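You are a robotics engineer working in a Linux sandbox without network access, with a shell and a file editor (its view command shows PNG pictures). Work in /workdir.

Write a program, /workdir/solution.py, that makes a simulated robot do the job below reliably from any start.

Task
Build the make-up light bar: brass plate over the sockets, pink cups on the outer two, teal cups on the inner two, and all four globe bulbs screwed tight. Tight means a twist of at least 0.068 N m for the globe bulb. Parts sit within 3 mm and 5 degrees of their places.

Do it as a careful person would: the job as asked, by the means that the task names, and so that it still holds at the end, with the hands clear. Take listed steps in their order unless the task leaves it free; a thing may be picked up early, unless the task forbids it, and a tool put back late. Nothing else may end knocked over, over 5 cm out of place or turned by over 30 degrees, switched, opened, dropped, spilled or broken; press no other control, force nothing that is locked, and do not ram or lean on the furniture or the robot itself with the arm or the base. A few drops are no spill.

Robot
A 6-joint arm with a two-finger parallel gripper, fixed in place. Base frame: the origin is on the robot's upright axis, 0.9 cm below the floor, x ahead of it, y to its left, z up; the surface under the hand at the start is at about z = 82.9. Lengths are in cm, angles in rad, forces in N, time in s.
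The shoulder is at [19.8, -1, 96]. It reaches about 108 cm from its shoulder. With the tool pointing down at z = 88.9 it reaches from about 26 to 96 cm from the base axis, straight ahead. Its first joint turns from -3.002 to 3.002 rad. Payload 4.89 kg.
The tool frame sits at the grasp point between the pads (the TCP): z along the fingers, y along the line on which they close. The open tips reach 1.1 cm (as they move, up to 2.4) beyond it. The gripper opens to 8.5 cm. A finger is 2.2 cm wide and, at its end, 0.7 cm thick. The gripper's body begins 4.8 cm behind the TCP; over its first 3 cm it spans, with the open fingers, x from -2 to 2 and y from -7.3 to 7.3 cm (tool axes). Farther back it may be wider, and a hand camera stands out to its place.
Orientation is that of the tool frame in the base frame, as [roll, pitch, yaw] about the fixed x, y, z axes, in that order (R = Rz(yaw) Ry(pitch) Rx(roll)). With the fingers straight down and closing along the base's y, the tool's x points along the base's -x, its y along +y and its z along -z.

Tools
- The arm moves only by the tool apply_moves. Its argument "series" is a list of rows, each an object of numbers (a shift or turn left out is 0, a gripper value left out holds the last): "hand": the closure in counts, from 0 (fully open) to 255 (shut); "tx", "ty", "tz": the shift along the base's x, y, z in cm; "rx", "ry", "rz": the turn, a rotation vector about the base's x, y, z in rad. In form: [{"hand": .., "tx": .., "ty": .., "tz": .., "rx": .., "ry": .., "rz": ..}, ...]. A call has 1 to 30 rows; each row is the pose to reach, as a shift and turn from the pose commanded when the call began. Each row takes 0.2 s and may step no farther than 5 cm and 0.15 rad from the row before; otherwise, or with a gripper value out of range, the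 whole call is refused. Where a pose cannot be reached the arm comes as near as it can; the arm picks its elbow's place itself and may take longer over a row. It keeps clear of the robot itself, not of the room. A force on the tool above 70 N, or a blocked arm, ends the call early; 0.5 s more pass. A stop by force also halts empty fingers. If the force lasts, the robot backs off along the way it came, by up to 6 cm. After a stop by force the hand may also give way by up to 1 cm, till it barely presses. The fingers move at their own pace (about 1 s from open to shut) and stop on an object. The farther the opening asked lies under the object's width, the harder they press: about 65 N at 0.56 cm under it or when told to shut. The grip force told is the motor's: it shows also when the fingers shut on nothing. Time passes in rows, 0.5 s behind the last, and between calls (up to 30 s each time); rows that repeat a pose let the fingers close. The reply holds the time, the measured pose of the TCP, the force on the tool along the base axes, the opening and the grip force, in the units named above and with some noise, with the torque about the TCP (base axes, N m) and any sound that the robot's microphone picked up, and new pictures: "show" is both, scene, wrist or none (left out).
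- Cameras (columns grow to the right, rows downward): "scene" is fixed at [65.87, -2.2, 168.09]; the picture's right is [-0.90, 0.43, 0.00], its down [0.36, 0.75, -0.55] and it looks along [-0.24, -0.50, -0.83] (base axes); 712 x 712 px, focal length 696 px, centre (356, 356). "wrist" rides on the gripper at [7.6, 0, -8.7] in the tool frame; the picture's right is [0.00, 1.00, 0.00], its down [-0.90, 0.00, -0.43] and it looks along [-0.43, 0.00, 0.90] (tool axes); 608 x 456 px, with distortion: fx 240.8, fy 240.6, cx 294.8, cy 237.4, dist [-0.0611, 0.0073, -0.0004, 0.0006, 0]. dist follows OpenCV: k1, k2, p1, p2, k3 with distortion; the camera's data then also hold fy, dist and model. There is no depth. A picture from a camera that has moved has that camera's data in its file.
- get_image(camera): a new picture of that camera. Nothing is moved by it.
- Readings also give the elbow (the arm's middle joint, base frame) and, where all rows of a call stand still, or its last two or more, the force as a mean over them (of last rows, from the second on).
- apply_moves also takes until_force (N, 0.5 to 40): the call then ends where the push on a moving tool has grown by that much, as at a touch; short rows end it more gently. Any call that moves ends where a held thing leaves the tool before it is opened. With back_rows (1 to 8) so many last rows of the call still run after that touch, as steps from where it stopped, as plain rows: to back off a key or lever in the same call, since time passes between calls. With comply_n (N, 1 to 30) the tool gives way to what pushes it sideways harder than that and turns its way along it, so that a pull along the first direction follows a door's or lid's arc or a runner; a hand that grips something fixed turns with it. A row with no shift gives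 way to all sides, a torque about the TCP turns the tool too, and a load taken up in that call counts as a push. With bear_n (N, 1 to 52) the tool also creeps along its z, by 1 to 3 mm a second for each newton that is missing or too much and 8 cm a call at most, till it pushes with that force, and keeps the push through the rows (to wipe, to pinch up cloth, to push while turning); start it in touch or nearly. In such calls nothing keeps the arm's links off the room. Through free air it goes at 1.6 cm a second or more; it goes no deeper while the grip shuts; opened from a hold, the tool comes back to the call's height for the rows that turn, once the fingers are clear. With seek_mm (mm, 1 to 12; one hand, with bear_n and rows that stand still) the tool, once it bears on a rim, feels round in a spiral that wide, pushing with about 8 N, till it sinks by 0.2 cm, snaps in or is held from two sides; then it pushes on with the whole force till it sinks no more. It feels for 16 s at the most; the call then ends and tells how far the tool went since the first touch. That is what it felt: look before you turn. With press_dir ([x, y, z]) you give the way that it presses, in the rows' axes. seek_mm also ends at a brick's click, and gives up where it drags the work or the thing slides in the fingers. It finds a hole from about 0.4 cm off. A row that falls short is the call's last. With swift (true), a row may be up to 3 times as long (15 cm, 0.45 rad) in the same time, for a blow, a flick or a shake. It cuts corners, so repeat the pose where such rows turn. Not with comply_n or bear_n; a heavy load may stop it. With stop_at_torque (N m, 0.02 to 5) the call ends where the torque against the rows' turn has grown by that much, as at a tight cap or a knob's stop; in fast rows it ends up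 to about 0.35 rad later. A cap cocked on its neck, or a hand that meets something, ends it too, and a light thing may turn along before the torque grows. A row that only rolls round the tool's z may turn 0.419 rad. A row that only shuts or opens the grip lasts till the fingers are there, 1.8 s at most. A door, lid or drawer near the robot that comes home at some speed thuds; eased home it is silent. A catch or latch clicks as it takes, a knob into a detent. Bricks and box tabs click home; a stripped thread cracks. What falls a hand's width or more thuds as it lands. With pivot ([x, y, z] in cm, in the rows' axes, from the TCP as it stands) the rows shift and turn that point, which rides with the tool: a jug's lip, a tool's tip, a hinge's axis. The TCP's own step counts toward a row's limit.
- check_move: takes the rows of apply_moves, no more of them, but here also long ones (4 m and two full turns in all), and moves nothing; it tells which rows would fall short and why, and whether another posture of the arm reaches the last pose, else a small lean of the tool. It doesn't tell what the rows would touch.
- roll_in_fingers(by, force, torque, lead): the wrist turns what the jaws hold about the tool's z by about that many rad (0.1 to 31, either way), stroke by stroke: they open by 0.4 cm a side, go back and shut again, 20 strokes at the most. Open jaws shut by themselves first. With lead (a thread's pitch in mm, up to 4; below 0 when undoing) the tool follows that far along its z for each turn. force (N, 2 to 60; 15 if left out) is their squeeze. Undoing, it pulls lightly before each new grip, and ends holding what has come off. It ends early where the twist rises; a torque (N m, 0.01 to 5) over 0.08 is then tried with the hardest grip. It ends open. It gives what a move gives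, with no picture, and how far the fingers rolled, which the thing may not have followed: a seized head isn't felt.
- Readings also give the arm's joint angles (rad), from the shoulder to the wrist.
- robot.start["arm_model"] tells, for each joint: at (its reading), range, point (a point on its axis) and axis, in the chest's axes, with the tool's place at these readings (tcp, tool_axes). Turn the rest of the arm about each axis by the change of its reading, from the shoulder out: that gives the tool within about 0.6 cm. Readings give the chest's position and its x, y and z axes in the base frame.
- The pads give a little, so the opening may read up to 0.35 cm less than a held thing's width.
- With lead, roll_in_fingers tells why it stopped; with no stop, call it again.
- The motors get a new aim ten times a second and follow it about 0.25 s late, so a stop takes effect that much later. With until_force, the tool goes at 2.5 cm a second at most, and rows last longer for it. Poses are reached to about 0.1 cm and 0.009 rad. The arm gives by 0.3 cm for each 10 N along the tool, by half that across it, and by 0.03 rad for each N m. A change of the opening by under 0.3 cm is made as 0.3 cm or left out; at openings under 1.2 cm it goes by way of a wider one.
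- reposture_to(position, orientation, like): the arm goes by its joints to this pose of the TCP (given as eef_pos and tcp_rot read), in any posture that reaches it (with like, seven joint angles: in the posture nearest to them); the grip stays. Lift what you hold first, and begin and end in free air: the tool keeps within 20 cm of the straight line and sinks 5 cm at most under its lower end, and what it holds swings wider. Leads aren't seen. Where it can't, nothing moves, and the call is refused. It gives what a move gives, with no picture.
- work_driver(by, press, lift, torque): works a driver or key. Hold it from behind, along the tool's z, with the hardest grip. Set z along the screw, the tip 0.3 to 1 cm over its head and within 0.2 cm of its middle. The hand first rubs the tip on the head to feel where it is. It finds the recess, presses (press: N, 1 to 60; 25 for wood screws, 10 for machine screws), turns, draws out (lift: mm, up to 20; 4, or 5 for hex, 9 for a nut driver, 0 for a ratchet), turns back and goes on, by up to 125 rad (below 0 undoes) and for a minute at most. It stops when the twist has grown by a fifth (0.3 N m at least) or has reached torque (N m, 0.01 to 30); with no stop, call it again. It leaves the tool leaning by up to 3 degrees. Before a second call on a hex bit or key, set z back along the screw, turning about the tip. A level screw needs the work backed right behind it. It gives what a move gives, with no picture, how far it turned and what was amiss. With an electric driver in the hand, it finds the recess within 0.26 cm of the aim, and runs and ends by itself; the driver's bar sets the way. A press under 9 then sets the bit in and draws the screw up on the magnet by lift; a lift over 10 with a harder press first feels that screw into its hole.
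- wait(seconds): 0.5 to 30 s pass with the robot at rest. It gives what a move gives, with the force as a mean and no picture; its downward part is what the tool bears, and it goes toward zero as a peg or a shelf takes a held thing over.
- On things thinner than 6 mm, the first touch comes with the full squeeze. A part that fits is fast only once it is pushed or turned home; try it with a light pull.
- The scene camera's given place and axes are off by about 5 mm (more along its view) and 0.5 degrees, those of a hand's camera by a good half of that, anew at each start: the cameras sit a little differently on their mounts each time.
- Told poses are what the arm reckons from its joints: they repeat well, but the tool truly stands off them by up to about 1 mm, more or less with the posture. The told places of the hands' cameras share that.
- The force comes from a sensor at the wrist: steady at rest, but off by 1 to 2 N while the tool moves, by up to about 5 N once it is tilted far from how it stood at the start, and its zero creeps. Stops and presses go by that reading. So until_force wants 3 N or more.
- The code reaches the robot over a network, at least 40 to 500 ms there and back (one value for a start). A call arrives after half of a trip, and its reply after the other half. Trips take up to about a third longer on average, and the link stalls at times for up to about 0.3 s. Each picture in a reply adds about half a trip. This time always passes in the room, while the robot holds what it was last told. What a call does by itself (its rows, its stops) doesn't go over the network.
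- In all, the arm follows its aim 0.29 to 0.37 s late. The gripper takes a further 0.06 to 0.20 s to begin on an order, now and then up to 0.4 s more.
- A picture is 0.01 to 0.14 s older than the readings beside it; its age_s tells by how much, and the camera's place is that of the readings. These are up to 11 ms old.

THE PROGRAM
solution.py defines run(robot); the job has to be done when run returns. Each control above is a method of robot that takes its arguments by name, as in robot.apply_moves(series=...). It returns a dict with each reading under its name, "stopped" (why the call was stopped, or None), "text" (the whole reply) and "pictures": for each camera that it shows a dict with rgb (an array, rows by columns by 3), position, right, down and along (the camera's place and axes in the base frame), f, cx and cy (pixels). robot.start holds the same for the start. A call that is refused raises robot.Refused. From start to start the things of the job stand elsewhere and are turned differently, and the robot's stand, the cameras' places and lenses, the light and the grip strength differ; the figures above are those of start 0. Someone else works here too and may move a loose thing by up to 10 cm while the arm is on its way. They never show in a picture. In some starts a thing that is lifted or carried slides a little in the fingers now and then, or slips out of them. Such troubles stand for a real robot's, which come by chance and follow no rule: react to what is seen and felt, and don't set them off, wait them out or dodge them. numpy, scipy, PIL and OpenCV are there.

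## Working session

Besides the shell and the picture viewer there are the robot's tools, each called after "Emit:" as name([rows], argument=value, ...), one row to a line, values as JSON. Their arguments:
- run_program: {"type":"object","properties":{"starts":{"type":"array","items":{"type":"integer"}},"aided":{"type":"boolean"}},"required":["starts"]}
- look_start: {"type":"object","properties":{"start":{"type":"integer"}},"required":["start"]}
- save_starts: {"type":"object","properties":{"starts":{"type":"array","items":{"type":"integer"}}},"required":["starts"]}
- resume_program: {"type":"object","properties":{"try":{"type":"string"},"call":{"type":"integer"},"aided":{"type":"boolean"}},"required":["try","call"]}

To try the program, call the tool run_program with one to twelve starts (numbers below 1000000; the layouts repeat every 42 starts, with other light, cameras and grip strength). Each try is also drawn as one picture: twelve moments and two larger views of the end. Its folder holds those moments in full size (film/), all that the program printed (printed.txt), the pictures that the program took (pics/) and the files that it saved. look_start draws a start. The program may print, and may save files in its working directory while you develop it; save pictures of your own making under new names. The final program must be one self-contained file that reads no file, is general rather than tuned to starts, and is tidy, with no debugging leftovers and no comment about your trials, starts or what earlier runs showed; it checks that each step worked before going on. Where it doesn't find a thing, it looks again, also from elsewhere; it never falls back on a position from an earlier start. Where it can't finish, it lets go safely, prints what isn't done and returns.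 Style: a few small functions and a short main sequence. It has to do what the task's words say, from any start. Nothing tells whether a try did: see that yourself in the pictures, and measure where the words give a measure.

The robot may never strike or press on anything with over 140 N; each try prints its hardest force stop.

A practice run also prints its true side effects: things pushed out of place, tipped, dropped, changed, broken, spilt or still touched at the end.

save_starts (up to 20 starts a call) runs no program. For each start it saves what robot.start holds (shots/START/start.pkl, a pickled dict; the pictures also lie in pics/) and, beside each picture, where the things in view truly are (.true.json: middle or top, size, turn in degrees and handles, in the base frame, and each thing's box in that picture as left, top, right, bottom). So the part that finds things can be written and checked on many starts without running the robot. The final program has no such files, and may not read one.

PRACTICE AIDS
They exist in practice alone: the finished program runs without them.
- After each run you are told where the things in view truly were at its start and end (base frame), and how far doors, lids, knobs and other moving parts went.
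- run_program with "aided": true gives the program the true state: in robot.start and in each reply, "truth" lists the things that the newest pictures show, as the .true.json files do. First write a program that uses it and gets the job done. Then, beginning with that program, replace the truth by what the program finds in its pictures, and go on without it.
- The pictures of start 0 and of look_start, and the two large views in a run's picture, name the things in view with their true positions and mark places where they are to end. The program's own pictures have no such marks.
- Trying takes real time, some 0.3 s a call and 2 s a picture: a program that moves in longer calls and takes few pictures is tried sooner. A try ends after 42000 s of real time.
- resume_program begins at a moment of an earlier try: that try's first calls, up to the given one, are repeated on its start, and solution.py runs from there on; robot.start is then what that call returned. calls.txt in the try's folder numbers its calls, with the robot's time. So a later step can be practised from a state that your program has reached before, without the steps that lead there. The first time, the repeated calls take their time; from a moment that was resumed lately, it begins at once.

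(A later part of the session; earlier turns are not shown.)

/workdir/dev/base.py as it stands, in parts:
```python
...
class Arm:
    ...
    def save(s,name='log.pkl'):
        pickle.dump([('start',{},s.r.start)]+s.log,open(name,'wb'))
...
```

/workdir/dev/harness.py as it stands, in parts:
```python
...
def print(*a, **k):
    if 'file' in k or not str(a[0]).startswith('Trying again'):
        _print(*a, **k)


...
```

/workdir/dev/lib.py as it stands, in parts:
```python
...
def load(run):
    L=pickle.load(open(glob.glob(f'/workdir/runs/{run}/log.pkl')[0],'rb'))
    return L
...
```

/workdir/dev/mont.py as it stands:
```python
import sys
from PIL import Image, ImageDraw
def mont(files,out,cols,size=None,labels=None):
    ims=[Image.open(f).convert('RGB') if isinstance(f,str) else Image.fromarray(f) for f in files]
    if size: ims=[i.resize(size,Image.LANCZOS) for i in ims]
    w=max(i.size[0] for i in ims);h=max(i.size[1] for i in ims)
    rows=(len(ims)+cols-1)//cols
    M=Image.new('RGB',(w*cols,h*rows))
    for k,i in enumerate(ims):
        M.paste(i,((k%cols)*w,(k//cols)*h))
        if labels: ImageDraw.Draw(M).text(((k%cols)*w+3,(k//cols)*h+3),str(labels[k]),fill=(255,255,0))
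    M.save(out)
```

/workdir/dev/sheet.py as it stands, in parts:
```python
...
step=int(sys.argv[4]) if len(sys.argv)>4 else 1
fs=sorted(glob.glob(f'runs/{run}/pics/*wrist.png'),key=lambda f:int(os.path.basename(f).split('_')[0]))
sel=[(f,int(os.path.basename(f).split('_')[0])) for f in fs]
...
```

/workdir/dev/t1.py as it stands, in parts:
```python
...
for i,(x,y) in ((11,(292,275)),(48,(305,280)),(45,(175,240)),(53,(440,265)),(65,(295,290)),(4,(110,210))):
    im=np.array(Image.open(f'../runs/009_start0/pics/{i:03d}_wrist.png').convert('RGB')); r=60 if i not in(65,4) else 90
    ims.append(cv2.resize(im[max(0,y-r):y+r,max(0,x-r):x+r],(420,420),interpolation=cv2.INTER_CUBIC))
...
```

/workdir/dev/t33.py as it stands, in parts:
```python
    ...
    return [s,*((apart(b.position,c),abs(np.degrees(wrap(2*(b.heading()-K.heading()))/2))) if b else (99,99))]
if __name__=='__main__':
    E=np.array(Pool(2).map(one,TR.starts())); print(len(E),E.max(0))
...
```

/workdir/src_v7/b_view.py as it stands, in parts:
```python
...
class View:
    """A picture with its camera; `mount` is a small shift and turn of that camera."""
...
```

View /workdir/pics/sheet.png

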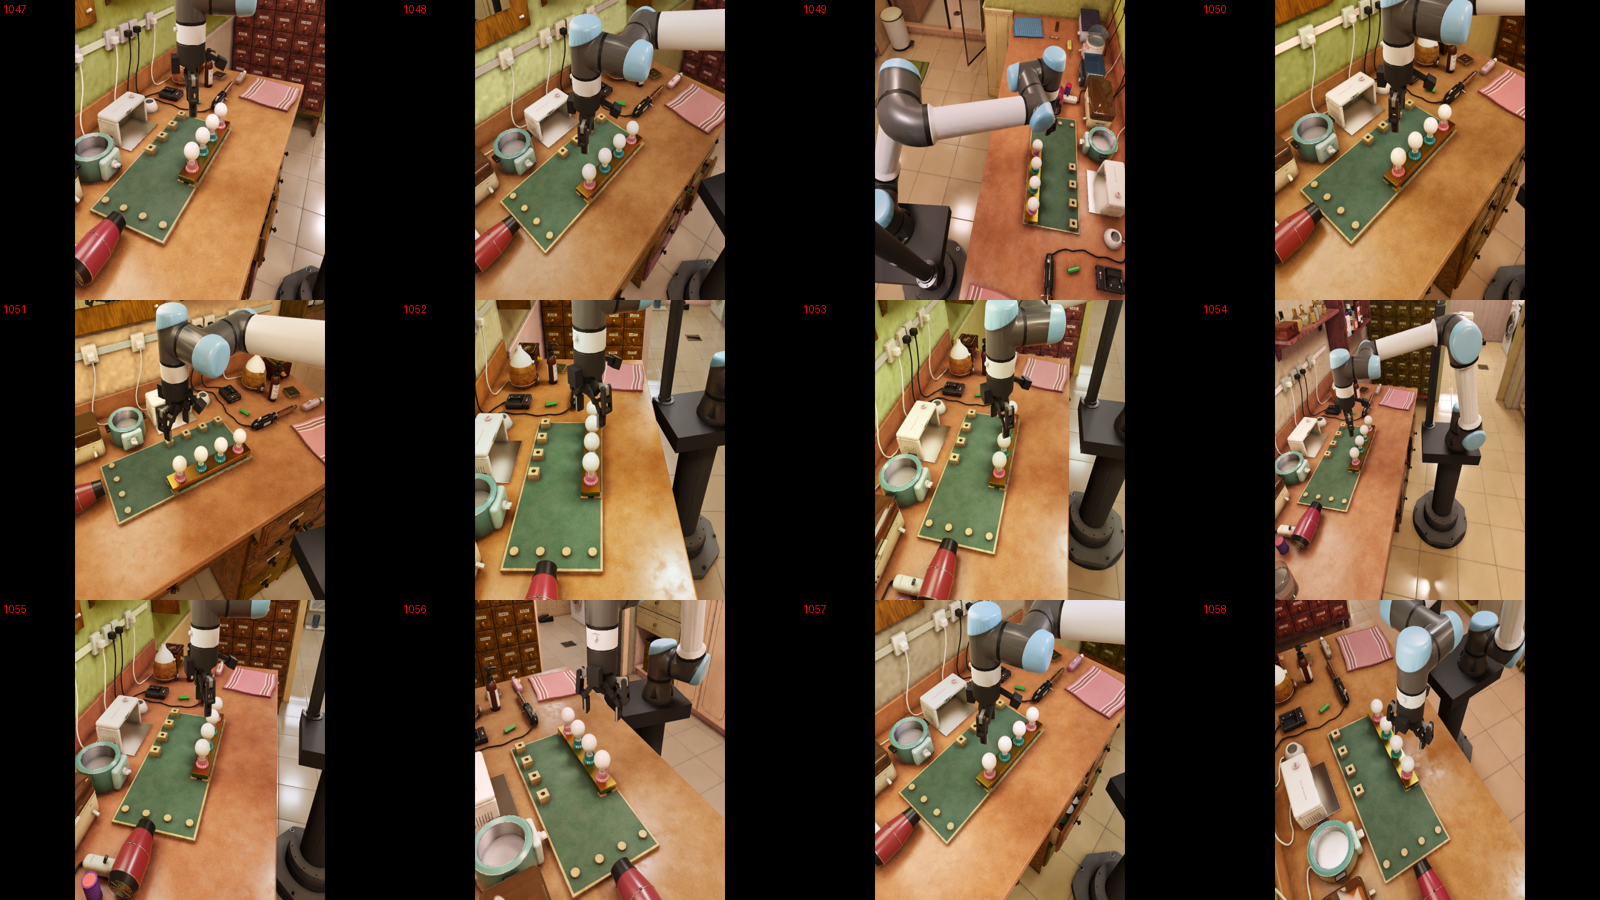

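Emit:
run_program(starts=[1059,1060,1061,1062,1063,1064,1065,1066,1067,1068,1069,1070])

```text
start 1059: the program ran to its end; ended at 864 s after 452 calls; force stops 0; side effects: none; picture: runs/067_start1059/film.png
truly, at the start (base frame, cm): brass cover plate middle [32.7, -63.0, 83.8], turned -179.0 degrees; fluted socket cup middle [69.7, -47.2, 82.9], turned -46.0 degrees; fluted socket cup middle [65.7, -59.3, 84.1], turned -179.0 degrees; fluted socket cup middle [65.9, -72.5, 84.1], turned -179.0 degrees; fluted socket cup middle [65.8, -65.9, 84.1], turned -179.0 degrees; globe bulb middle [42.1, -72.1, 87.4], turned -179.0 degrees; globe bulb middle [34.1, -72.2, 87.4], turned -179.0 degrees; globe bulb middle [26.1, -72.3, 87.4], turned -179.0 degrees; globe bulb middle [18.1, -72.4, 87.4], turned -179.0 degrees; curling wand switch middle [2.9, -62.5, 86.3], turned to -0.0 degrees (shut 0.0, open 50.0); curling wand middle [-7.1, -63.1, 83.7], turned -179.0 degrees; lavender oil bottle pump middle [-15.4, -74.1, 97.6], slid to -0.0 (shut 0.0, open 1.4); rechargeable cell middle [2.9, -73.0, 82.7], turned -159.0 degrees; lavender oil bottle middle [-15.4, -74.7, 88.5], turned -179.0 degrees; light bar base middle [32.6, -54.0, 85.4], turned -179.0 degrees; sprung minus contact middle [2.2, -85.4, 84.3], slid to -0.0 (shut 0.0, open 0.4)
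truly, at the end (base frame, cm): brass cover plate middle [32.5, -54.0, 84.8], turned -179.0 degrees; fluted socket cup middle [45.3, -53.9, 86.6], turned -87.0 degrees; fluted socket cup middle [28.3, -54.1, 86.6], turned 145.0 degrees; fluted socket cup middle [36.8, -54.0, 86.6], turned 149.0 degrees; fluted socket cup middle [19.8, -54.2, 86.6], turned 136.0 degrees; globe bulb middle [45.3, -53.8, 89.9], turned 162.0 degrees; globe bulb middle [36.8, -54.0, 89.9], turned 172.0 degrees; globe bulb middle [28.3, -54.1, 89.9], turned 172.0 degrees; globe bulb middle [19.8, -54.2, 89.9], turned -178.0 degrees; light bar base middle [32.6, -54.0, 85.4], turned -179.0 degrees; light bar work board middle [42.3, -62.9, 83.6], turned -179.0 degrees; wax heat dial middle [55.1, -76.9, 85.9], turned to 0.0 degrees (shut 0.0, open 140.0); wax warmer middle [55.3, -85.7, 85.6], turned -179.0 degrees; nail lamp button middle [28.8, -89.1, 92.8], slid to -0.0 (shut 0.0, open 0.3); roller heater switch middle [70.2, -79.5, 84.7], turned to -0.0 degrees (shut 0.0, open 50.0); hair dryer middle [79.0, -67.4, 85.5], turned -179.0 degrees
truly, parts that move: curling wand switch turns from 0 (shut) to 50 (open) degrees: -0 at the start, -0 to -0 on the way, -0 at the end; lavender oil bottle pump slides from 0 (shut) to 14 (open) mm: -0 at the start, -0 to -0 on the way, -0 at the end; sprung minus contact slides from 0 (shut) to 4 (open) mm: -0 at the start, -0 to -0 on the way, -0 at the end; nail lamp button slides from 0 (shut) to 3 (open) mm: -0 at the start, -0 to -0 on the way, -0 at the end; wax heat dial turns from 0 (shut) to 140 (open) degrees: 0 at the start, 0 to 0 on the way, 0 at the end; roller heater switch turns from 0 (shut) to 50 (open) degrees: -0 at the start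, -0 to -0 on the way, -0 at the end; hair dryer switch turns from 0 (shut) to 50 (open) degrees: -0 at the start, -0 to -0 on the way, -0 at the end; roller heater lid turns from 0 (shut) to 95 (open) degrees: -0 at the start, -0 to -0 on the way, -0 at the end
The light bar is built.

start 1060: the program ran to its end; ended at 828 s after 440 calls; force stops 0; side effects: none; picture: runs/067_start1060/film.png
truly, at the start (base frame, cm): brass cover plate middle [65.0, 17.9, 84.3], turned -105.0 degrees; fluted socket cup middle [57.4, 54.9, 83.4], turned -34.0 degrees; fluted socket cup middle [70.2, 50.7, 84.6], turned -105.0 degrees; fluted socket cup middle [82.9, 47.4, 84.6], turned -105.0 degrees; fluted socket cup middle [76.5, 49.0, 84.6], turned -105.0 degrees; globe bulb middle [76.2, 24.5, 87.9], turned -105.0 degrees; globe bulb middle [74.2, 16.8, 87.9], turned -105.0 degrees; globe bulb middle [72.2, 9.0, 87.9], turned -105.0 degrees; globe bulb middle [70.2, 1.3, 87.9], turned -105.0 degrees; curling wand switch middle [56.5, -10.7, 86.8], turned to -0.0 degrees (shut 0.0, open 50.0); perfume bottle middle [87.9, -12.3, 134.0], turned -112.0 degrees; ring box middle [91.0, -3.2, 132.1], turned -103.0 degrees; lavender oil bottle pump middle [62.8, -31.4, 98.1], slid to -0.0 (shut 0.0, open 1.4); curling wand middle [54.5, -20.5, 84.2], turned -105.0 degrees; ring box lid middle [90.9, -3.2, 134.4], turned to -0.0 degrees (shut 0.0, open 115.0); rechargeable cell middle [66.7, -13.4, 83.2], turned -85.0 degrees
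truly, at the end (base frame, cm): brass cover plate middle [56.3, 20.2, 85.3], turned -105.0 degrees; fluted socket cup middle [53.1, 7.8, 87.1], turned -81.0 degrees; fluted socket cup middle [55.2, 16.1, 87.1], turned -150.0 degrees; fluted socket cup middle [57.3, 24.3, 87.1], turned -138.0 degrees; fluted socket cup middle [59.4, 32.6, 87.1], turned -143.0 degrees; globe bulb middle [59.5, 32.5, 90.4], turned -129.0 degrees; globe bulb middle [57.3, 24.3, 90.4], turned -119.0 degrees; globe bulb middle [55.2, 16.0, 90.4], turned -119.0 degrees; globe bulb middle [53.0, 7.8, 90.4], turned -110.0 degrees; light bar base middle [56.2, 20.2, 85.9], turned -105.0 degrees; light bar work board middle [67.5, 27.3, 84.1], turned -105.0 degrees; wax heat dial middle [84.4, 35.8, 86.4], turned to 0.0 degrees (shut 0.0, open 140.0); wide middle drawer middle [52.6, 49.8, 72.0], slid to 0.0 (shut 0.0, open 24.0); wax warmer middle [92.9, 33.6, 86.1], turned -105.0 degrees; nail lamp button middle [89.1, 7.2, 93.3], slid to -0.0 (shut 0.0, open 0.3); roller heater switch middle [90.8, 49.6, 85.2], turned to -0.0 degrees (shut 0.0, open 50.0)
truly, parts that move: curling wand switch turns from 0 (shut) to 50 (open) degrees: -0 at the start, -0 to -0 on the way, -0 at the end; lavender oil bottle pump slides from 0 (shut) to 14 (open) mm: -0 at the start, -0 to -0 on the way, -0 at the end; ring box lid turns from 0 (shut) to 115 (open) degrees: -0 at the start, -0 to -0 on the way, -0 at the end; nail lamp button slides from 0 (shut) to 3 (open) mm: -0 at the start, -0 to -0 on the way, -0 at the end; wax heat dial turns from 0 (shut) to 140 (open) degrees: 0 at the start, 0 to 0 on the way, 0 at the end; roller drawer slides from 0 (shut) to 240 (open) mm: 0 at the start, 0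 to 0 on the way, 0 at the end; wide middle drawer slides from 0 (shut) to 240 (open) mm: 0 at the start, 0 to 0 on the way, 0 at the end; roller heater switch turns from 0 (shut) to 50 (open) degrees: -0 at the start, -0 to -0 on the way, -0 at the end
The light bar is built.

start 1061: the program ran to its end; ended at 835 s after 439 calls; force stops 0; side effects: none; picture: runs/067_start1061/film.png
truly, at the start (base frame, cm): brass cover plate middle [40.3, -59.9, 84.3], turned -170.0 degrees; fluted socket cup middle [72.0, -35.6, 83.4], turned 171.0 degrees; fluted socket cup middle [72.2, -51.1, 84.6], turned -170.0 degrees; fluted socket cup middle [74.5, -64.1, 84.6], turned -170.0 degrees; fluted socket cup middle [73.4, -57.6, 84.6], turned -170.0 degrees; globe bulb middle [50.9, -67.4, 87.9], turned -170.0 degrees; globe bulb middle [43.0, -68.8, 87.9], turned -170.0 degrees; globe bulb middle [35.1, -70.1, 87.9], turned -170.0 degrees; globe bulb middle [27.3, -71.5, 87.9], turned -170.0 degrees; light bar base middle [38.8, -51.0, 85.9], turned -170.0 degrees; light bar work board middle [49.8, -58.3, 84.1], turned -170.0 degrees
truly, at the end (base frame, cm): brass cover plate middle [38.8, -51.0, 85.3], turned -171.0 degrees; fluted socket cup middle [51.4, -48.8, 87.1], turned 132.0 degrees; fluted socket cup middle [34.7, -51.7, 87.1], turned 157.0 degrees; fluted socket cup middle [43.0, -50.3, 87.1], turned 160.0 degrees; fluted socket cup middle [26.3, -53.1, 87.1], turned 161.0 degrees; globe bulb middle [51.4, -48.9, 90.4], turned 179.0 degrees; globe bulb middle [43.0, -50.3, 90.4], turned 180.0 degrees; globe bulb middle [34.7, -51.7, 90.4], turned -170.0 degrees; globe bulb middle [26.3, -53.2, 90.4], turned -170.0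 degrees; light bar base middle [38.8, -51.0, 85.9], turned -170.0 degrees; light bar work board middle [49.9, -58.3, 84.1], turned -170.0 degrees; wax heat dial middle [64.6, -70.2, 86.4], turned to 0.0 degrees (shut 0.0, open 140.0); wax warmer middle [66.1, -78.8, 86.1], turned -170.0 degrees; nail lamp button middle [40.5, -86.3, 93.3], slid to -0.0 (shut 0.0, open 0.3); roller heater switch middle [79.8, -70.3, 85.2], turned to -0.0 degrees (shut 0.0, open 50.0); hair dryer middle [86.7, -57.1, 86.0], turned -170.0 degrees
truly, parts that move: nail lamp button slides from 0 (shut) to 3 (open) mm: -0 at the start, -0 to -0 on the way, -0 at the end; wax heat dial turns from 0 (shut) to 140 (open) degrees: 0 at the start, 0 to 0 on the way, 0 at the end; curling wand switch turns from 0 (shut) to 50 (open) degrees: -0 at the start, -0 to -0 on the way, -0 at the end; roller heater switch turns from 0 (shut) to 50 (open) degrees: -0 at the start, -0 to -0 on the way, -0 at the end; hair dryer switch turns from 0 (shut) to 50 (open) degrees: -0 at the start, -0 to -0 on the way, -0 at the end; roller heater lid turns from 0 (shut) to 95 (open) degrees: -0 at the start, -0 to -0 on the way, -0 at the end; sprung minus contact slides from 0 (shut) to 4 (open) mm: -0 at the start, -0 to -0 on the way, -0 at the end
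The light bar is built.

start 1062: the program ran to its end; ended at 1096 s after 440 calls; force stops 0; side effects: none; picture: runs/067_start1062/film.png
truly, at the start (base frame, cm): brass cover plate middle [60.1, 21.1, 84.1], turned -91.0 degrees; fluted socket cup middle [45.9, 58.4, 83.2], turned 47.0 degrees; fluted socket cup middle [57.7, 54.2, 84.4], turned -91.0 degrees; fluted socket cup middle [70.8, 53.8, 84.4], turned -91.0 degrees; fluted socket cup middle [64.2, 54.0, 84.4], turned -91.0 degrees; globe bulb middle [69.5, 30.1, 87.7], turned -91.0 degrees; globe bulb middle [69.3, 22.1, 87.7], turned -91.0 degrees; globe bulb middle [69.1, 14.1, 87.7], turned -91.0 degrees; globe bulb middle [68.9, 6.1, 87.7], turned -91.0 degrees; light bar base middle [51.1, 21.3, 85.7], turned -91.0 degrees; light bar work board middle [60.4, 30.8, 83.9], turned -91.0 degrees
truly, at the end (base frame, cm): brass cover plate middle [51.0, 21.3, 85.1], turned -91.0 degrees; fluted socket cup middle [51.4, 34.1, 86.9], turned 5.0 degrees; fluted socket cup middle [50.9, 17.1, 86.9], turned -132.0 degrees; fluted socket cup middle [51.2, 25.7, 86.9], turned -128.0 degrees; fluted socket cup middle [50.7, 8.6, 86.9], turned -126.0 degrees; globe bulb middle [51.4, 34.1, 90.2], turned -103.0 degrees; globe bulb middle [51.2, 25.6, 90.2], turned -103.0 degrees; globe bulb middle [50.9, 17.1, 90.2], turned -93.0 degrees; globe bulb middle [50.7, 8.6, 90.2], turned -83.0 degrees; light bar base middle [51.1, 21.3, 85.7], turned -91.0 degrees; light bar work board middle [60.4, 30.8, 83.9], turned -91.0 degrees; wax heat dial middle [74.9, 42.9, 86.2], turned to 0.0 degrees (shut 0.0, open 140.0); wax warmer middle [83.7, 42.7, 85.9], turned -91.0 degrees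; nail lamp button middle [86.0, 16.2, 93.1], slid to -0.0 (shut 0.0, open 0.3); roller heater switch middle [78.0, 57.9, 85.0], turned to -0.0 degrees (shut 0.0, open 50.0); hair dryer middle [66.3, 67.2, 85.8], turned -91.0 degrees
truly, parts that move: curling wand switch turns from 0 (shut) to 50 (open) degrees: -0 at the start, -0 to -0 on the way, -0 at the end; nail lamp button slides from 0 (shut) to 3 (open) mm: -0 at the start, -0 to -0 on the way, -0 at the end; wax heat dial turns from 0 (shut) to 140 (open) degrees: 0 at the start, 0 to 0 on the way, 0 at the end; hair dryer switch turns from 0 (shut) to 50 (open) degrees: -0 at the start, -0 to -0 on the way, -0 at the end; roller heater switch turns from 0 (shut) to 50 (open) degrees: -0 at the start, -0 to -0 on the way, -0 at the end; roller heater lid turns from 0 (shut) to 95 (open) degrees: -0 at the start, -0 to -0 on the way, -0 at the end; sprung minus contact slides from 0 (shut) to 4 (open) mm: -0 at the start, -0 to -0 on the way, -0 at the end
The light bar is built.

start 1063: the program ran to its end; ended at 985 s after 445 calls; force stops 0; side effects: none; picture: runs/067_start1063/film.png
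truly, at the start (base frame, cm): brass cover plate middle [62.3, -0.1, 83.7], turned -88.0 degrees; fluted socket cup middle [51.5, 42.1, 82.7], turned 165.0 degrees; fluted socket cup middle [57.8, 32.8, 83.9], turned -88.0 degrees; fluted socket cup middle [71.0, 33.3, 83.9], turned -88.0 degrees; fluted socket cup middle [64.4, 33.0, 83.9], turned -88.0 degrees; globe bulb middle [71.1, 9.4, 87.3], turned -88.0 degrees; globe bulb middle [71.4, 1.4, 87.3], turned -88.0 degrees; globe bulb middle [71.7, -6.5, 87.3], turned -88.0 degrees; globe bulb middle [72.0, -14.5, 87.3], turned -88.0 degrees; hair dryer middle [65.7, 46.3, 85.3], turned -88.0 degrees; hair dryer switch middle [67.3, 49.6, 86.5], turned to -0.0 degrees (shut 0.0, open 50.0); hot roller middle [67.8, 55.4, 84.7], turned 92.0 degrees; water beaker middle [57.9, 67.0, 88.2], turned 92.0 degrees; roller heater switch middle [77.9, 37.7, 84.6], turned to -0.0 degrees (shut 0.0, open 50.0); wax heat dial middle [75.7, 22.6, 85.7], turned to 0.0 degrees (shut 0.0, open 140.0); roller heater lid middle [84.6, 45.4, 91.9], turned to -0.0 degrees (shut 0.0, open 95.0)
truly, at the end (base frame, cm): brass cover plate middle [53.2, -0.3, 84.7], turned -88.0 degrees; fluted socket cup middle [52.9, 12.4, 86.4], turned 134.0 degrees; fluted socket cup middle [53.4, -4.5, 86.4], turned -106.0 degrees; fluted socket cup middle [53.2, 3.9, 86.4], turned -99.0 degrees; fluted socket cup middle [53.7, -13.1, 86.4], turned -103.0 degrees; globe bulb middle [52.8, 12.4, 89.7], turned -86.0 degrees; globe bulb middle [53.1, 3.9, 89.7], turned -76.0 degrees; globe bulb middle [53.4, -4.6, 89.7], turned -66.0 degrees; globe bulb middle [53.7, -13.1, 89.7], turned -66.0 degrees; light bar base middle [53.2, -0.4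, 85.2], turned -88.0 degrees; light bar work board middle [61.9, 9.6, 83.4], turned -88.0 degrees; wax heat dial middle [75.7, 22.6, 85.7], turned to 0.0 degrees (shut 0.0, open 140.0); wax warmer middle [84.5, 22.9, 85.5], turned -88.0 degrees; nail lamp button middle [88.4, -3.5, 92.6], slid to -0.0 (shut 0.0, open 0.3); roller heater switch middle [77.9, 37.7, 84.6], turned to -0.0 degrees (shut 0.0, open 50.0); hair dryer middle [65.7, 46.3, 85.3], turned -88.0 degrees
truly, parts that move: hair dryer switch turns from 0 (shut) to 50 (open) degrees: -0 at the start, -0 to -0 on the way, -0 at the end; roller heater switch turns from 0 (shut) to 50 (open) degrees: -0 at the start, -0 to -0 on the way, -0 at the end; wax heat dial turns from 0 (shut) to 140 (open) degrees: 0 at the start, 0 to 0 on the way, 0 at the end; roller heater lid turns from 0 (shut) to 95 (open) degrees: -0 at the start, -0 to -0 on the way, -0 at the end; nail lamp button slides from 0 (shut) to 3 (open) mm: -0 at the start, -0 to -0 on the way, -0 at the end; curling wand switch turns from 0 (shut) to 50 (open) degrees: -0 at the start, -0 to -0 on the way, -0 at the end; cleaner start button slides from 0 (shut) to 3 (open) mm: -0 at the start, -0 to -0 on the way, -0 at the end; sprung minus contact slides from 0 (shut) to 4 (open) mm: -0 at the start, -0 to -0 on the way, -0 at the end
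The light bar is built.

start 1064: the program ran to its end; ended at 845 s after 447 calls; force stops 0; side effects: none; picture: runs/067_start1064/film.png
truly, at the start (base frame, cm): brass cover plate middle [29.0, -60.5, 84.2], turned 177.0 degrees; fluted socket cup middle [65.0, -43.7, 83.2], turned -148.0 degrees; fluted socket cup middle [62.1, -58.8, 84.4], turned 177.0 degrees; fluted socket cup middle [61.5, -72.0, 84.4], turned 177.0 degrees; fluted socket cup middle [61.8, -65.4, 84.4], turned 177.0 degrees; globe bulb middle [37.7, -70.2, 87.8], turned 177.0 degrees; globe bulb middle [29.7, -69.8, 87.8], turned 177.0 degrees; globe bulb middle [21.7, -69.4, 87.8], turned 177.0 degrees; globe bulb middle [13.8, -69.0, 87.8], turned 177.0 degrees; curling wand switch middle [-0.7, -58.1, 86.7], turned to -0.0 degrees (shut 0.0, open 50.0); curling wand middle [-10.8, -58.1, 84.1], turned 177.0 degrees; rechargeable cell middle [-1.4, -68.6, 83.1], turned -163.0 degrees; lavender oil bottle middle [-19.8, -69.2, 88.9], turned 177.0 degrees; rose face cloth middle [-23.6, -37.3, 82.5], its own corners [[-37.6, -47.7, 82.5], [-14.0, -51.4, 82.5], [-10.1, -27.6, 82.5], [-33.7, -23.9, 82.5]], 100% lying open; sprung minus contact middle [-2.8, -81.0, 84.7], slid to -0.0 (shut 0.0, open 0.4); diffuser button middle [-18.6, -75.6, 84.3], slid to -0.0 (shut 0.0, open 0.3)
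truly, at the end (base frame, cm): brass cover plate middle [29.4, -51.5, 85.2], turned 177.0 degrees; fluted socket cup middle [42.2, -52.1, 86.9], turned 170.0 degrees; fluted socket cup middle [25.2, -51.3, 86.9], turned 142.0 degrees; fluted socket cup middle [33.7, -51.7, 86.9], turned 146.0 degrees; fluted socket cup middle [16.7, -50.9, 86.9], turned 144.0 degrees; globe bulb middle [42.2, -52.1, 90.2], turned 165.0 degrees; globe bulb middle [33.7, -51.7, 90.2], turned 164.0 degrees; globe bulb middle [25.2, -51.3, 90.2], turned 174.0 degrees; globe bulb middle [16.7, -50.8, 90.2], turned 175.0 degrees; light bar base middle [29.4, -51.5, 85.7], turned 177.0 degrees; light bar work board middle [38.7, -61.0, 83.9], turned 177.0 degrees; wax heat dial middle [50.5, -75.8, 86.2], turned to 0.0 degrees (shut 0.0, open 140.0); wide middle drawer middle [57.6, -41.8, 71.9], slid to 0.0 (shut 0.0, open 24.0); wax warmer middle [50.0, -84.6, 86.0], turned 177.0 degrees; nail lamp button middle [23.4, -86.3, 93.1], slid to -0.0 (shut 0.0, open 0.3); roller heater switch middle [65.3, -79.2, 85.1], turned to -0.0 degrees (shut 0.0, open 50.0)
truly, parts that move: curling wand switch turns from 0 (shut) to 50 (open) degrees: -0 at the start, -0 to -0 on the way, -0 at the end; sprung minus contact slides from 0 (shut) to 4 (open) mm: -0 at the start, -0 to -0 on the way, -0 at the end; diffuser button slides from 0 (shut) to 3 (open) mm: -0 at the start, -0 to -0 on the way, -0 at the end; nail lamp button slides from 0 (shut) to 3 (open) mm: -0 at the start, -0 to -0 on the way, -0 at the end; roller drawer slides from 0 (shut) to 240 (open) mm: 0 at the start, 0 to 0 on the way, 0 at the end; wax heat dial turns from 0 (shut) to 140 (open) degrees: 0 at the start, 0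 to 0 on the way, 0 at the end; wide middle drawer slides from 0 (shut) to 240 (open) mm: 0 at the start, 0 to 0 on the way, 0 at the end; roller heater switch turns from 0 (shut) to 50 (open) degrees: -0 at the start, -0 to -0 on the way, -0 at the end
The light bar is built.

start 1065: the program ran to its end; ended at 829 s after 542 calls; force stops 0; side effects: none; picture: runs/067_start1065/film.png
truly, at the start (base frame, cm): brass cover plate middle [59.8, 21.8, 83.9], turned -90.0 degrees; fluted socket cup middle [41.7, 55.1, 82.9], turned -41.0 degrees; fluted socket cup middle [56.8, 54.8, 84.1], turned -90.0 degrees; fluted socket cup middle [70.0, 54.7, 84.1], turned -90.0 degrees; fluted socket cup middle [63.4, 54.7, 84.1], turned -90.0 degrees; globe bulb middle [69.1, 30.9, 87.5], turned -90.0 degrees; globe bulb middle [69.1, 22.9, 87.5], turned -90.0 degrees; globe bulb middle [69.0, 14.9, 87.5], turned -90.0 degrees; globe bulb middle [68.9, 6.9, 87.5], turned -90.0 degrees; curling wand switch middle [58.6, -8.0, 86.4], turned to -0.0 degrees (shut 0.0, open 50.0); curling wand middle [59.0, -18.0, 83.8], turned -90.0 degrees; lavender oil bottle pump middle [69.8, -26.6, 97.6], slid to -0.0 (shut 0.0, open 1.4); rechargeable cell middle [69.1, -8.2, 82.8], turned -70.0 degrees; light bar base middle [50.8, 21.8, 85.4], turned -90.0 degrees; lavender oil bottle middle [70.4, -26.6, 88.6], turned -90.0 degrees; sprung minus contact middle [81.6, -9.2, 84.3], slid to -0.0 (shut 0.0, open 0.4)
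truly, at the end (base frame, cm): brass cover plate middle [50.9, 21.8, 84.9], turned -90.0 degrees; fluted socket cup middle [50.7, 9.1, 86.6], turned -68.0 degrees; fluted socket cup middle [50.7, 17.6, 86.6], turned -131.0 degrees; fluted socket cup middle [50.8, 26.0, 86.6], turned -120.0 degrees; fluted socket cup middle [50.9, 34.6, 86.6], turned -129.0 degrees; globe bulb middle [69.1, 30.9, 87.5], turned -90.0 degrees; globe bulb middle [69.1, 22.9, 87.5], turned -90.0 degrees; globe bulb middle [69.0, 14.9, 87.5], turned -90.0 degrees; globe bulb middle [68.9, 6.9, 87.5], turned -90.0 degrees; hair dryer middle [65.3, 67.9, 85.5], turned -90.0 degrees; hair dryer switch middle [67.0, 71.2, 86.7], turned to -0.0 degrees (shut 0.0, open 50.0); water beaker middle [58.4, 89.0, 88.4], turned 90.0 degrees; hot roller middle [67.8, 76.9, 84.9], turned 90.0 degrees
truly, parts that move: curling wand switch turns from 0 (shut) to 50 (open) degrees: -0 at the start, -0 to -0 on the way, -0 at the end; lavender oil bottle pump slides from 0 (shut) to 14 (open) mm: -0 at the start, -0 to -0 on the way, -0 at the end; sprung minus contact slides from 0 (shut) to 4 (open) mm: -0 at the start, -0 to -0 on the way, -0 at the end; nail lamp button slides from 0 (shut) to 3 (open) mm: -0 at the start, -0 to -0 on the way, -0 at the end; wax heat dial turns from 0 (shut) to 140 (open) degrees: 0 at the start, 0 to 0 on the way, 0 at the end; roller drawer slides from 0 (shut) to 240 (open) mm: 0 at the start, 0 to 0 on the way, 0 at the end; wide middle drawer slides from 0 (shut) to 240 (open) mm: 0 at the start, 0 to 0 on the way, 0 at the end; hair dryer switch turns from 0 (shut) to 50 (open) degrees: -0 at the start, -0 to -0 on the way, -0 at the end
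Trying again: stopped in row 6: the held thing left the tool; the commanded pose is now the measured one.
Trying again: no bulb is to be seen.
Trying again: no bulb is to be seen.
Trying again: no bulb is to be seen.
Trying again: no bulb is to be seen.
Trying again: no bulb is to be seen.
Trying again: no bulb is to be seen.
Trying again: no bulb is to be seen.
Trying again: no bulb is to be seen.
Stopped: this step does not work out. Not done: the bulb in socket 1, tightening bulb 1, the bulb in socket 2, tightening bulb 2, the bulb in socket 3, tightening bulb 3, the bulb in socket 4, tightening bulb 4.

start 1066: the program ran to its end; ended at 835 s after 440 calls; force stops 0; side effects: none; picture: runs/067_start1066/film.png
truly, at the start (base frame, cm): brass cover plate middle [26.3, -63.0, 83.0], turned -172.0 degrees; fluted socket cup middle [65.2, -48.5, 82.0], turned -168.0 degrees; fluted socket cup middle [58.5, -54.9, 83.2], turned -172.0 degrees; fluted socket cup middle [60.4, -68.0, 83.2], turned -172.0 degrees; fluted socket cup middle [59.4, -61.5, 83.2], turned -172.0 degrees; globe bulb middle [36.7, -70.8, 86.6], turned -172.0 degrees; globe bulb middle [28.8, -72.0, 86.6], turned -172.0 degrees; globe bulb middle [20.9, -73.1, 86.6], turned -172.0 degrees; globe bulb middle [13.0, -74.3, 86.6], turned -172.0 degrees; light bar base middle [25.0, -54.1, 84.5], turned -172.0 degrees; light bar work board middle [35.9, -61.6, 82.7], turned -172.0 degrees; curling wand switch middle [-3.3, -66.4, 85.5], turned to -0.0 degrees (shut 0.0, open 50.0); nail lamp button middle [25.9, -89.4, 91.9], slid to -0.0 (shut 0.0, open 0.3); nail lamp middle [31.0, -86.6, 86.3], turned -172.0 degrees; wax heat dial middle [50.3, -73.9, 85.0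], turned to 0.0 degrees (shut 0.0, open 140.0); rechargeable cell middle [-1.9, -76.9, 81.9], turned -152.0 degrees
truly, at the end (base frame, cm): brass cover plate middle [24.9, -54.1, 84.0], turned -171.0 degrees; fluted socket cup middle [37.6, -52.2, 85.7], turned 161.0 degrees; fluted socket cup middle [20.7, -54.8, 85.7], turned 169.0 degrees; fluted socket cup middle [29.1, -53.5, 85.7], turned 169.0 degrees; fluted socket cup middle [12.4, -56.0, 85.7], turned 167.0 degrees; globe bulb middle [37.5, -52.2, 89.0], turned -173.0 degrees; globe bulb middle [29.1, -53.5, 89.0], turned -173.0 degrees; globe bulb middle [20.7, -54.7, 89.0], turned -164.0 degrees; globe bulb middle [12.3, -56.0, 89.0], turned -163.0 degrees; light bar base middle [24.9, -54.1, 84.5], turned -172.0 degrees; light bar work board middle [35.9, -61.6, 82.7], turned -172.0 degrees; wax heat dial middle [50.3, -73.9, 85.0], turned to 0.0 degrees (shut 0.0, open 140.0); wide middle drawer middle [50.8, -39.1, 70.7], slid to 0.0 (shut 0.0, open 24.0); wax warmer middle [51.6, -82.6, 84.8], turned -172.0 degrees; nail lamp button middle [25.9, -89.4, 91.9], slid to -0.0 (shut 0.0, open 0.3); roller heater switch middle [65.6, -74.4, 83.9], turned to -0.0 degrees (shut 0.0, open 50.0)
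truly, parts that move: curling wand switch turns from 0 (shut) to 50 (open) degrees: -0 at the start, -0 to -0 on the way, -0 at the end; nail lamp button slides from 0 (shut) to 3 (open) mm: -0 at the start, -0 to -0 on the way, -0 at the end; wax heat dial turns from 0 (shut) to 140 (open) degrees: 0 at the start, 0 to 0 on the way, 0 at the end; roller drawer slides from 0 (shut) to 240 (open) mm: 0 at the start, 0 to 0 on the way, 0 at the end; wide middle drawer slides from 0 (shut) to 240 (open) mm: 0 at the start, 0 to 0 on the way, 0 at the end; roller heater switch turns from 0 (shut) to 50 (open) degrees: -0 at the start, -0 to -0 on the way, -0 at the end; hair dryer switch turns from 0 (shut) to 50 (open) degrees: -0 at the start, -0 to -0 on the way, -0 at the end; roller heater lid turns from 0 (shut) to 95 (open) degrees: -0 at the start, -0 to -0 on the way, -0 at the end
The light bar is built.

start 1067: the program ran to its end; ended at 996 s after 437 calls; force stops 0; side effects: none; picture: runs/067_start1067/film.png
truly, at the start (base frame, cm): brass cover plate middle [15.9, -66.1, 83.5], turned 170.0 degrees; fluted socket cup middle [55.3, -56.6, 82.6], turned 85.0 degrees; fluted socket cup middle [48.9, -68.6, 83.8], turned 170.0 degrees; fluted socket cup middle [46.6, -81.6, 83.8], turned 170.0 degrees; fluted socket cup middle [47.8, -75.1, 83.8], turned 170.0 degrees; globe bulb middle [23.3, -76.8, 87.1], turned 170.0 degrees; globe bulb middle [15.4, -75.4, 87.1], turned 170.0 degrees; globe bulb middle [7.6, -74.0, 87.1], turned 170.0 degrees; globe bulb middle [-0.3, -72.6, 87.1], turned 170.0 degrees
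truly, at the end (base frame, cm): brass cover plate middle [17.5, -57.3, 84.5], turned 170.0 degrees; fluted socket cup middle [30.0, -59.6, 86.3], turned 40.0 degrees; fluted socket cup middle [13.3, -56.6, 86.3], turned 133.0 degrees; fluted socket cup middle [21.7, -58.0, 86.3], turned 139.0 degrees; fluted socket cup middle [4.9, -55.1, 86.3], turned 141.0 degrees; globe bulb middle [30.0, -59.5, 89.6], turned 160.0 degrees; globe bulb middle [21.6, -58.0, 89.6], turned 159.0 degrees; globe bulb middle [13.3, -56.5, 89.6], turned 170.0 degrees; globe bulb middle [4.9, -55.1, 89.6], turned -180.0 degrees; light bar base middle [17.4, -57.3, 85.1], turned 170.0 degrees; light bar work board middle [25.4, -67.8, 83.3], turned 170.0 degrees; wax heat dial middle [35.2, -84.0, 85.6], turned to 0.0 degrees (shut 0.0, open 140.0); wax warmer middle [33.7, -92.7, 85.3], turned 170.0 degrees; wide middle drawer middle [47.3, -47.5, 71.2], slid to 3.8 (shut 0.0, open 24.0); nail lamp button middle [7.1, -91.0, 92.5], slid to -0.0 (shut 0.0, open 0.3); roller heater switch middle [49.5, -89.3, 84.4], turned to -0.0 degrees (shut 0.0, open 50.0)
truly, parts that move: nail lamp button slides from 0 (shut) to 3 (open) mm: -0 at the start, -0 to -0 on the way, -0 at the end; wax heat dial turns from 0 (shut) to 140 (open) degrees: 0 at the start, 0 to 0 on the way, 0 at the end; curling wand switch turns from 0 (shut) to 50 (open) degrees: -0 at the start, -0 to -0 on the way, -0 at the end; roller drawer slides from 0 (shut) to 240 (open) mm: 47 at the start, 47 to 47 on the way, 47 at the end; wide middle drawer slides from 0 (shut) to 240 (open) mm: 38 at the start, 38 to 38 on the way, 38 at the end; roller heater switch turns from 0 (shut) to 50 (open) degrees: -0 at the start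, -0 to -0 on the way, -0 at the end; hair dryer switch turns from 0 (shut) to 50 (open) degrees: -0 at the start, -0 to -0 on the way, -0 at the end; roller heater lid turns from 0 (shut) to 95 (open) degrees: -0 at the start, -0 to -0 on the way, -0 at the end
The light bar is built.

start 1068: the program ran to its end; ended at 851 s after 440 calls; force stops 0; side effects: none; picture: runs/067_start1068/film.png
truly, at the start (base frame, cm): brass cover plate middle [66.6, 17.8, 83.6], turned -102.0 degrees; fluted socket cup middle [55.8, 55.5, 82.7], turned 29.0 degrees; fluted socket cup middle [70.0, 50.8, 83.9], turned -102.0 degrees; fluted socket cup middle [83.0, 48.1, 83.9], turned -102.0 degrees; fluted socket cup middle [76.5, 49.5, 83.9], turned -102.0 degrees; globe bulb middle [77.5, 25.0, 87.2], turned -102.0 degrees; globe bulb middle [75.9, 17.1, 87.2], turned -102.0 degrees; globe bulb middle [74.2, 9.3, 87.2], turned -102.0 degrees; globe bulb middle [72.6, 1.5, 87.2], turned -102.0 degrees
truly, at the end (base frame, cm): brass cover plate middle [57.7, 19.6, 84.6], turned -102.0 degrees; fluted socket cup middle [60.4, 32.1, 86.4], turned -18.0 degrees; fluted socket cup middle [57.0, 15.5, 86.4], turned -145.0 degrees; fluted socket cup middle [58.7, 23.8, 86.4], turned -136.0 degrees; fluted socket cup middle [55.2, 7.1, 86.4], turned -142.0 degrees; globe bulb middle [60.4, 32.1, 89.7], turned -123.0 degrees; globe bulb middle [58.6, 23.8, 89.7], turned -114.0 degrees; globe bulb middle [56.9, 15.5, 89.7], turned -113.0 degrees; globe bulb middle [55.2, 7.1, 89.7], turned -104.0 degrees; light bar base middle [57.8, 19.6, 85.2], turned -102.0 degrees; light bar work board middle [68.6, 27.3, 83.4], turned -102.0 degrees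; wax heat dial middle [85.0, 36.7, 85.7], turned to 0.0 degrees (shut 0.0, open 140.0); wax warmer middle [93.6, 34.9, 85.4], turned -102.0 degrees; nail lamp button middle [91.2, 8.3, 92.6], slid to -0.0 (shut 0.0, open 0.3); roller heater switch middle [90.7, 50.8, 84.5], turned to -0.0 degrees (shut 0.0, open 50.0); hair dryer middle [80.9, 62.0, 85.3], turned -102.0 degrees
truly, parts that move: nail lamp button slides from 0 (shut) to 3 (open) mm: -0 at the start, -0 to -0 on the way, -0 at the end; curling wand switch turns from 0 (shut) to 50 (open) degrees: -0 at the start, -0 to -0 on the way, -0 at the end; wax heat dial turns from 0 (shut) to 140 (open) degrees: 0 at the start, 0 to 0 on the way, 0 at the end; roller heater switch turns from 0 (shut) to 50 (open) degrees: -0 at the start, -0 to -0 on the way, -0 at the end; hair dryer switch turns from 0 (shut) to 50 (open) degrees: -0 at the start, -0 to -0 on the way, -0 at the end; roller heater lid turns from 0 (shut) to 95 (open) degrees: -0 at the start, -0 to -0 on the way, -0 at the end; sprung minus contact slides from 0 (shut) to 4 (open) mm: -0 at the start, -0 to -0 on the way, -0 at the end
The light bar is built.

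start 1069: the program ran to its end; ended at 975 s after 452 calls; force stops 0; side effects: none; picture: runs/067_start1069/film.png
truly, at the start (base frame, cm): brass cover plate middle [26.2, -68.5, 84.3], turned 171.0 degrees; fluted socket cup middle [67.1, -61.7, 83.4], turned -75.0 degrees; fluted socket cup middle [59.3, -70.6, 84.6], turned 171.0 degrees; fluted socket cup middle [57.2, -83.6, 84.6], turned 171.0 degrees; fluted socket cup middle [58.2, -77.1, 84.6], turned 171.0 degrees; globe bulb middle [33.8, -79.1, 87.9], turned 171.0 degrees; globe bulb middle [25.9, -77.8, 87.9], turned 171.0 degrees; globe bulb middle [18.0, -76.5, 87.9], turned 171.0 degrees; globe bulb middle [10.1, -75.2, 87.9], turned 171.0 degrees; lavender oil bottle pump middle [-23.2, -71.0, 98.1], slid to -0.0 (shut 0.0, open 1.4); oil diffuser lid middle [-23.9, -85.1, 93.2], turned to -0.0 degrees (shut 0.0, open 100.0); oil diffuser plug middle [-20.1, -98.7, 108.4], turned 171.0 degrees; lavender oil bottle middle [-23.3, -71.6, 89.0], turned 171.0 degrees; battery charger plug middle [-6.8, -100.9, 108.4], turned 171.0 degrees; diffuser button middle [-22.8, -78.0, 84.5], slid to -0.0 (shut 0.0, open 0.3); rechargeable cell middle [-4.9, -73.1, 83.2], turned -169.0 degrees
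truly, at the end (base frame, cm): brass cover plate middle [27.6, -59.5, 85.3], turned 170.0 degrees; fluted socket cup middle [40.2, -61.6, 87.1], turned -115.0 degrees; fluted socket cup middle [23.5, -58.9, 87.1], turned 135.0 degrees; fluted socket cup middle [31.8, -60.3, 87.1], turned 133.0 degrees; fluted socket cup middle [15.1, -57.4, 87.1], turned 141.0 degrees; globe bulb middle [40.3, -61.7, 90.4], turned 152.0 degrees; globe bulb middle [31.9, -60.3, 90.4], turned 162.0 degrees; globe bulb middle [23.5, -58.9, 90.4], turned 161.0 degrees; globe bulb middle [15.1, -57.5, 90.4], turned 140.0 degrees; light bar base middle [27.7, -59.6, 85.9], turned 171.0 degrees; light bar work board middle [35.8, -70.1, 84.1], turned 171.0 degrees; wax heat dial middle [45.8, -86.1, 86.4], turned to 0.0 degrees (shut 0.0, open 140.0); wax warmer middle [44.4, -94.8, 86.1], turned 171.0 degrees; nail lamp button middle [17.8, -93.5, 93.3], slid to -0.0 (shut 0.0, open 0.3); roller heater switch middle [60.2, -91.2, 85.2], turned to -0.0 degrees (shut 0.0, open 50.0); hair dryer middle [71.0, -80.9, 86.0], turned 171.0 degrees
truly, parts that move: lavender oil bottle pump slides from 0 (shut) to 14 (open) mm: -0 at the start, -0 to -0 on the way, -0 at the end; oil diffuser lid turns from 0 (shut) to 100 (open) degrees: -0 at the start, -0 to -0 on the way, -0 at the end; diffuser button slides from 0 (shut) to 3 (open) mm: -0 at the start, -0 to -0 on the way, -0 at the end; nail lamp button slides from 0 (shut) to 3 (open) mm: -0 at the start, -0 to -0 on the way, -0 at the end; make-up lamp switch turns from 0 (shut) to 50 (open) degrees: 50 at the start, 50 to 50 on the way, 50 at the end; curling wand switch turns from 0 (shut) to 50 (open) degrees: -0 at the start,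 -0 to -0 on the way, -0 at the end; wax heat dial turns from 0 (shut) to 140 (open) degrees: 0 at the start, 0 to 0 on the way, 0 at the end; roller heater switch turns from 0 (shut) to 50 (open) degrees: -0 at the start, -0 to -0 on the way, -0 at the end
The light bar is built.

start 1070: the program ran to its end; ended at 903 s after 439 calls; force stops 0; side effects: none; picture: runs/067_start1070/film.png
truly, at the start (base frame, cm): brass cover plate middle [36.6, -59.8, 83.2], turned 179.0 degrees; fluted socket cup middle [77.6, -51.2, 82.2], turned -123.0 degrees; fluted socket cup middle [69.6, -57.0, 83.4], turned 179.0 degrees; fluted socket cup middle [69.4, -70.2, 83.4], turned 179.0 degrees; fluted socket cup middle [69.5, -63.6, 83.4], turned 179.0 degrees; globe bulb middle [45.6, -69.1, 86.8], turned 179.0 degrees; globe bulb middle [37.6, -69.0, 86.8], turned 179.0 degrees; globe bulb middle [29.6, -68.9, 86.8], turned 179.0 degrees; globe bulb middle [21.6, -68.7, 86.8], turned 179.0 degrees
truly, at the end (base frame, cm): brass cover plate middle [36.8, -50.8, 84.2], turned 179.0 degrees; fluted socket cup middle [49.5, -51.1, 85.9], turned -173.0 degrees; fluted socket cup middle [32.4, -50.8, 85.9], turned 138.0 degrees; fluted socket cup middle [41.0, -50.9, 85.9], turned 143.0 degrees; fluted socket cup middle [24.0, -50.5, 85.9], turned 142.0 degrees; globe bulb middle [49.4, -51.1, 89.2], turned 158.0 degrees; globe bulb middle [40.9, -50.9, 89.2], turned 168.0 degrees; globe bulb middle [32.4, -50.7, 89.2], turned 168.0 degrees; globe bulb middle [23.9, -50.5, 89.2], turned 178.0 degrees; light bar base middle [36.7, -50.8, 84.7], turned 179.0 degrees; light bar work board middle [46.3, -60.0, 82.9], turned 179.0 degrees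; wax heat dial middle [58.5, -74.4, 85.2], turned to 0.0 degrees (shut 0.0, open 140.0); wax warmer middle [58.4, -83.2, 85.0], turned 179.0 degrees; nail lamp button middle [31.9, -85.7, 92.1], slid to -0.0 (shut 0.0, open 0.3); roller heater switch middle [73.5, -77.4, 84.0], turned to -0.0 degrees (shut 0.0, open 50.0); hair dryer middle [82.7, -65.6, 84.8], turned 179.0 degrees
truly, parts that move: nail lamp button slides from 0 (shut) to 3 (open) mm: -0 at the start, -0 to -0 on the way, -0 at the end; wax heat dial turns from 0 (shut) to 140 (open) degrees: 0 at the start, 0 to 0 on the way, 0 at the end; curling wand switch turns from 0 (shut) to 50 (open) degrees: -0 at the start, -0 to -0 on the way, -0 at the end; roller heater switch turns from 0 (shut) to 50 (open) degrees: -0 at the start, -0 to -0 on the way, -0 at the end; hair dryer switch turns from 0 (shut) to 50 (open) degrees: -0 at the start, -0 to -0 on the way, -0 at the end; roller heater lid turns from 0 (shut) to 95 (open) degrees: -0 at the start, -0 to -0 on the way, -0 at the end; cleaner start button slides from 0 (shut) to 3 (open) mm: -0 at the start, -0 to -0 on the way, -0 at the end; sprung minus contact slides from 0 (shut) to 4 (open) mm: -0 at the start, -0 to -0 on the way, -0 at the end
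The light bar is built.
```

```bash
cd /workdir && ls runs/067_start1065/pics/*wrist.png | sed 's/.*\///;s/_wrist.png//' | sort -n | head -60 | tr '\n' ' '; cat dev/peek.py | head -30; python - <<'E'
import glob,os
from PIL import Image
fs=sorted(glob.glob('runs/067_start1065/pics/*wrist.png'),key=lambda f:int(os.path.basename(f).split('_')[0]))
im=Image.new('RGB',(1216,456))
for k,f in enumerate((fs[2],fs[-13])): im.paste(Image.open(f),(608*k,0)); print(f)
im.save('pics/sheet.png')
E
```

```text
000 003 005 008 010 013 015 018 020 023 026 030 032 046 056 058 062 067 069 087 090 092 096 099 103 106 117 127 129 132 137 139 150 159 161 164 168 170 181 190 192 195 199 201 212 220 222 226 229 232 235 238 241 244 247 250 253 256 260 263 def run(robot):
    s = robot.start
    print({k: s.get(k) for k in ('clock', 'eef_pos', 'tcp_rot', 'contact_force', 'width', 'gripper_force', 'stopped', 'sound')})
    r = robot.apply_moves(series=[{'tz': 0.0}], show='both')
    print({k: r.get(k) for k in ('eef_pos', 'contact_force', 'width', 'gripper_force')})
    for t in r['truth']:
        if 'globe' in t['name'] or 'socket cup' in t['name']:
            print(t['name'], t['centre'], t.get('tilt'))
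runs/067_start1065/pics/005_wrist.png
runs/067_start1065/pics/550_wrist.png
```

View /workdir/pics/sheet.png

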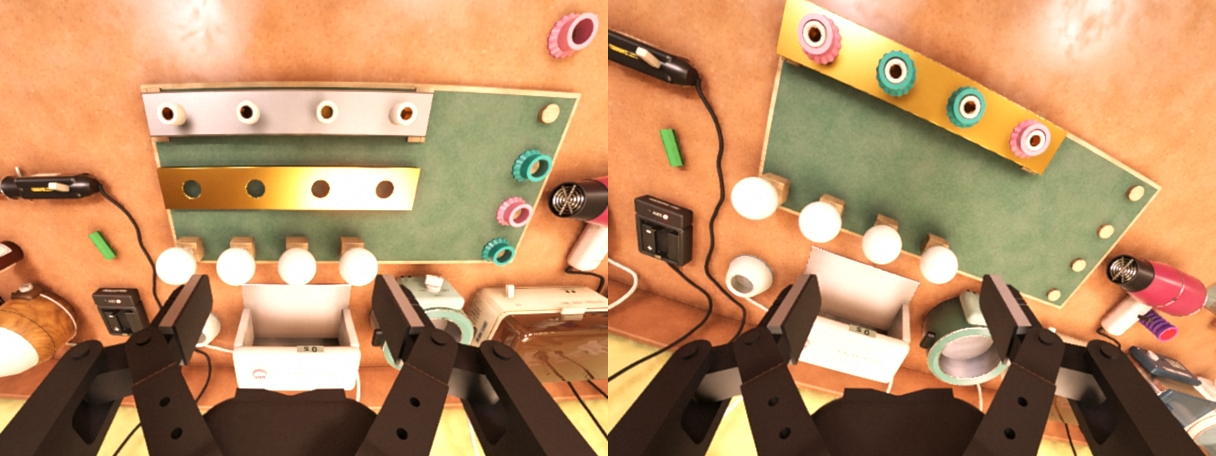

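```bash
cd /workdir/dev && head -c 500 ../runs/067_start1065/pics/005_wrist.json; echo; cat > t44.py <<'E'
# colour margins of all parts in the first overview of each unaided try
from lib import *
import json,os
from PIL import Image
def view_of(f):
    j=json.load(open(f.replace('.png','.json'))); j=j.get('camera_data',j)
    p={k:(np.array(v) if isinstance(v,list) else v) for k,v in j.items()}; p['rgb']=np.array(Image.open(f).convert('RGB')); return View(p)
def wrists(run): return sorted(glob.glob(f'{run}/pics/*wrist.png'),key=lambda f:int(os.path.basename(f).split('_')[0]))
if __name__=='__main__':
    f=wrists('../runs/067_start1065'); rgb=np.array(Image.open(f[2]).convert('RGB'))/255
    green=np.median(rgb[140:165,250:480].reshape(-1,3),0); print('green',green)
    for x,y in ((176,265),(236,265),(297,265),(358,265)):
        c=rgb[y-8:y+8,x-8:x+8].mean((0,1)); r,g,b=np.log((c+.02)/(green+.02)); print(c,'g %.2f red %.2f blue %.2f'%(g,r-g,b-g))
E
python t44.py
```

```text
{"position": [52.14, 22.54, 115.32], "right": [0.005, 1.0, -0.0029], "down": [0.9017, -0.0033, 0.4324], "along": [0.4323, -0.0048, -0.9017], "f": 240.8, "cx": 294.8, "cy": 237.4, "fy": 240.6, "dist": [-0.0611, 0.0073, -0.0004, 0.0006, 0], "model": "radial", "age_s": 0.09}
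green [0.502 0.486 0.341]
[0.998 0.998 0.998] g 0.70 red -0.03 blue 0.34
[0.998 0.998 0.999] g 0.70 red -0.03 blue 0.34
[0.998 0.998 0.987] g 0.70 red -0.03 blue 0.33
[0.998 0.998 0.992] g 0.70 red -0.03 blue 0.33
```

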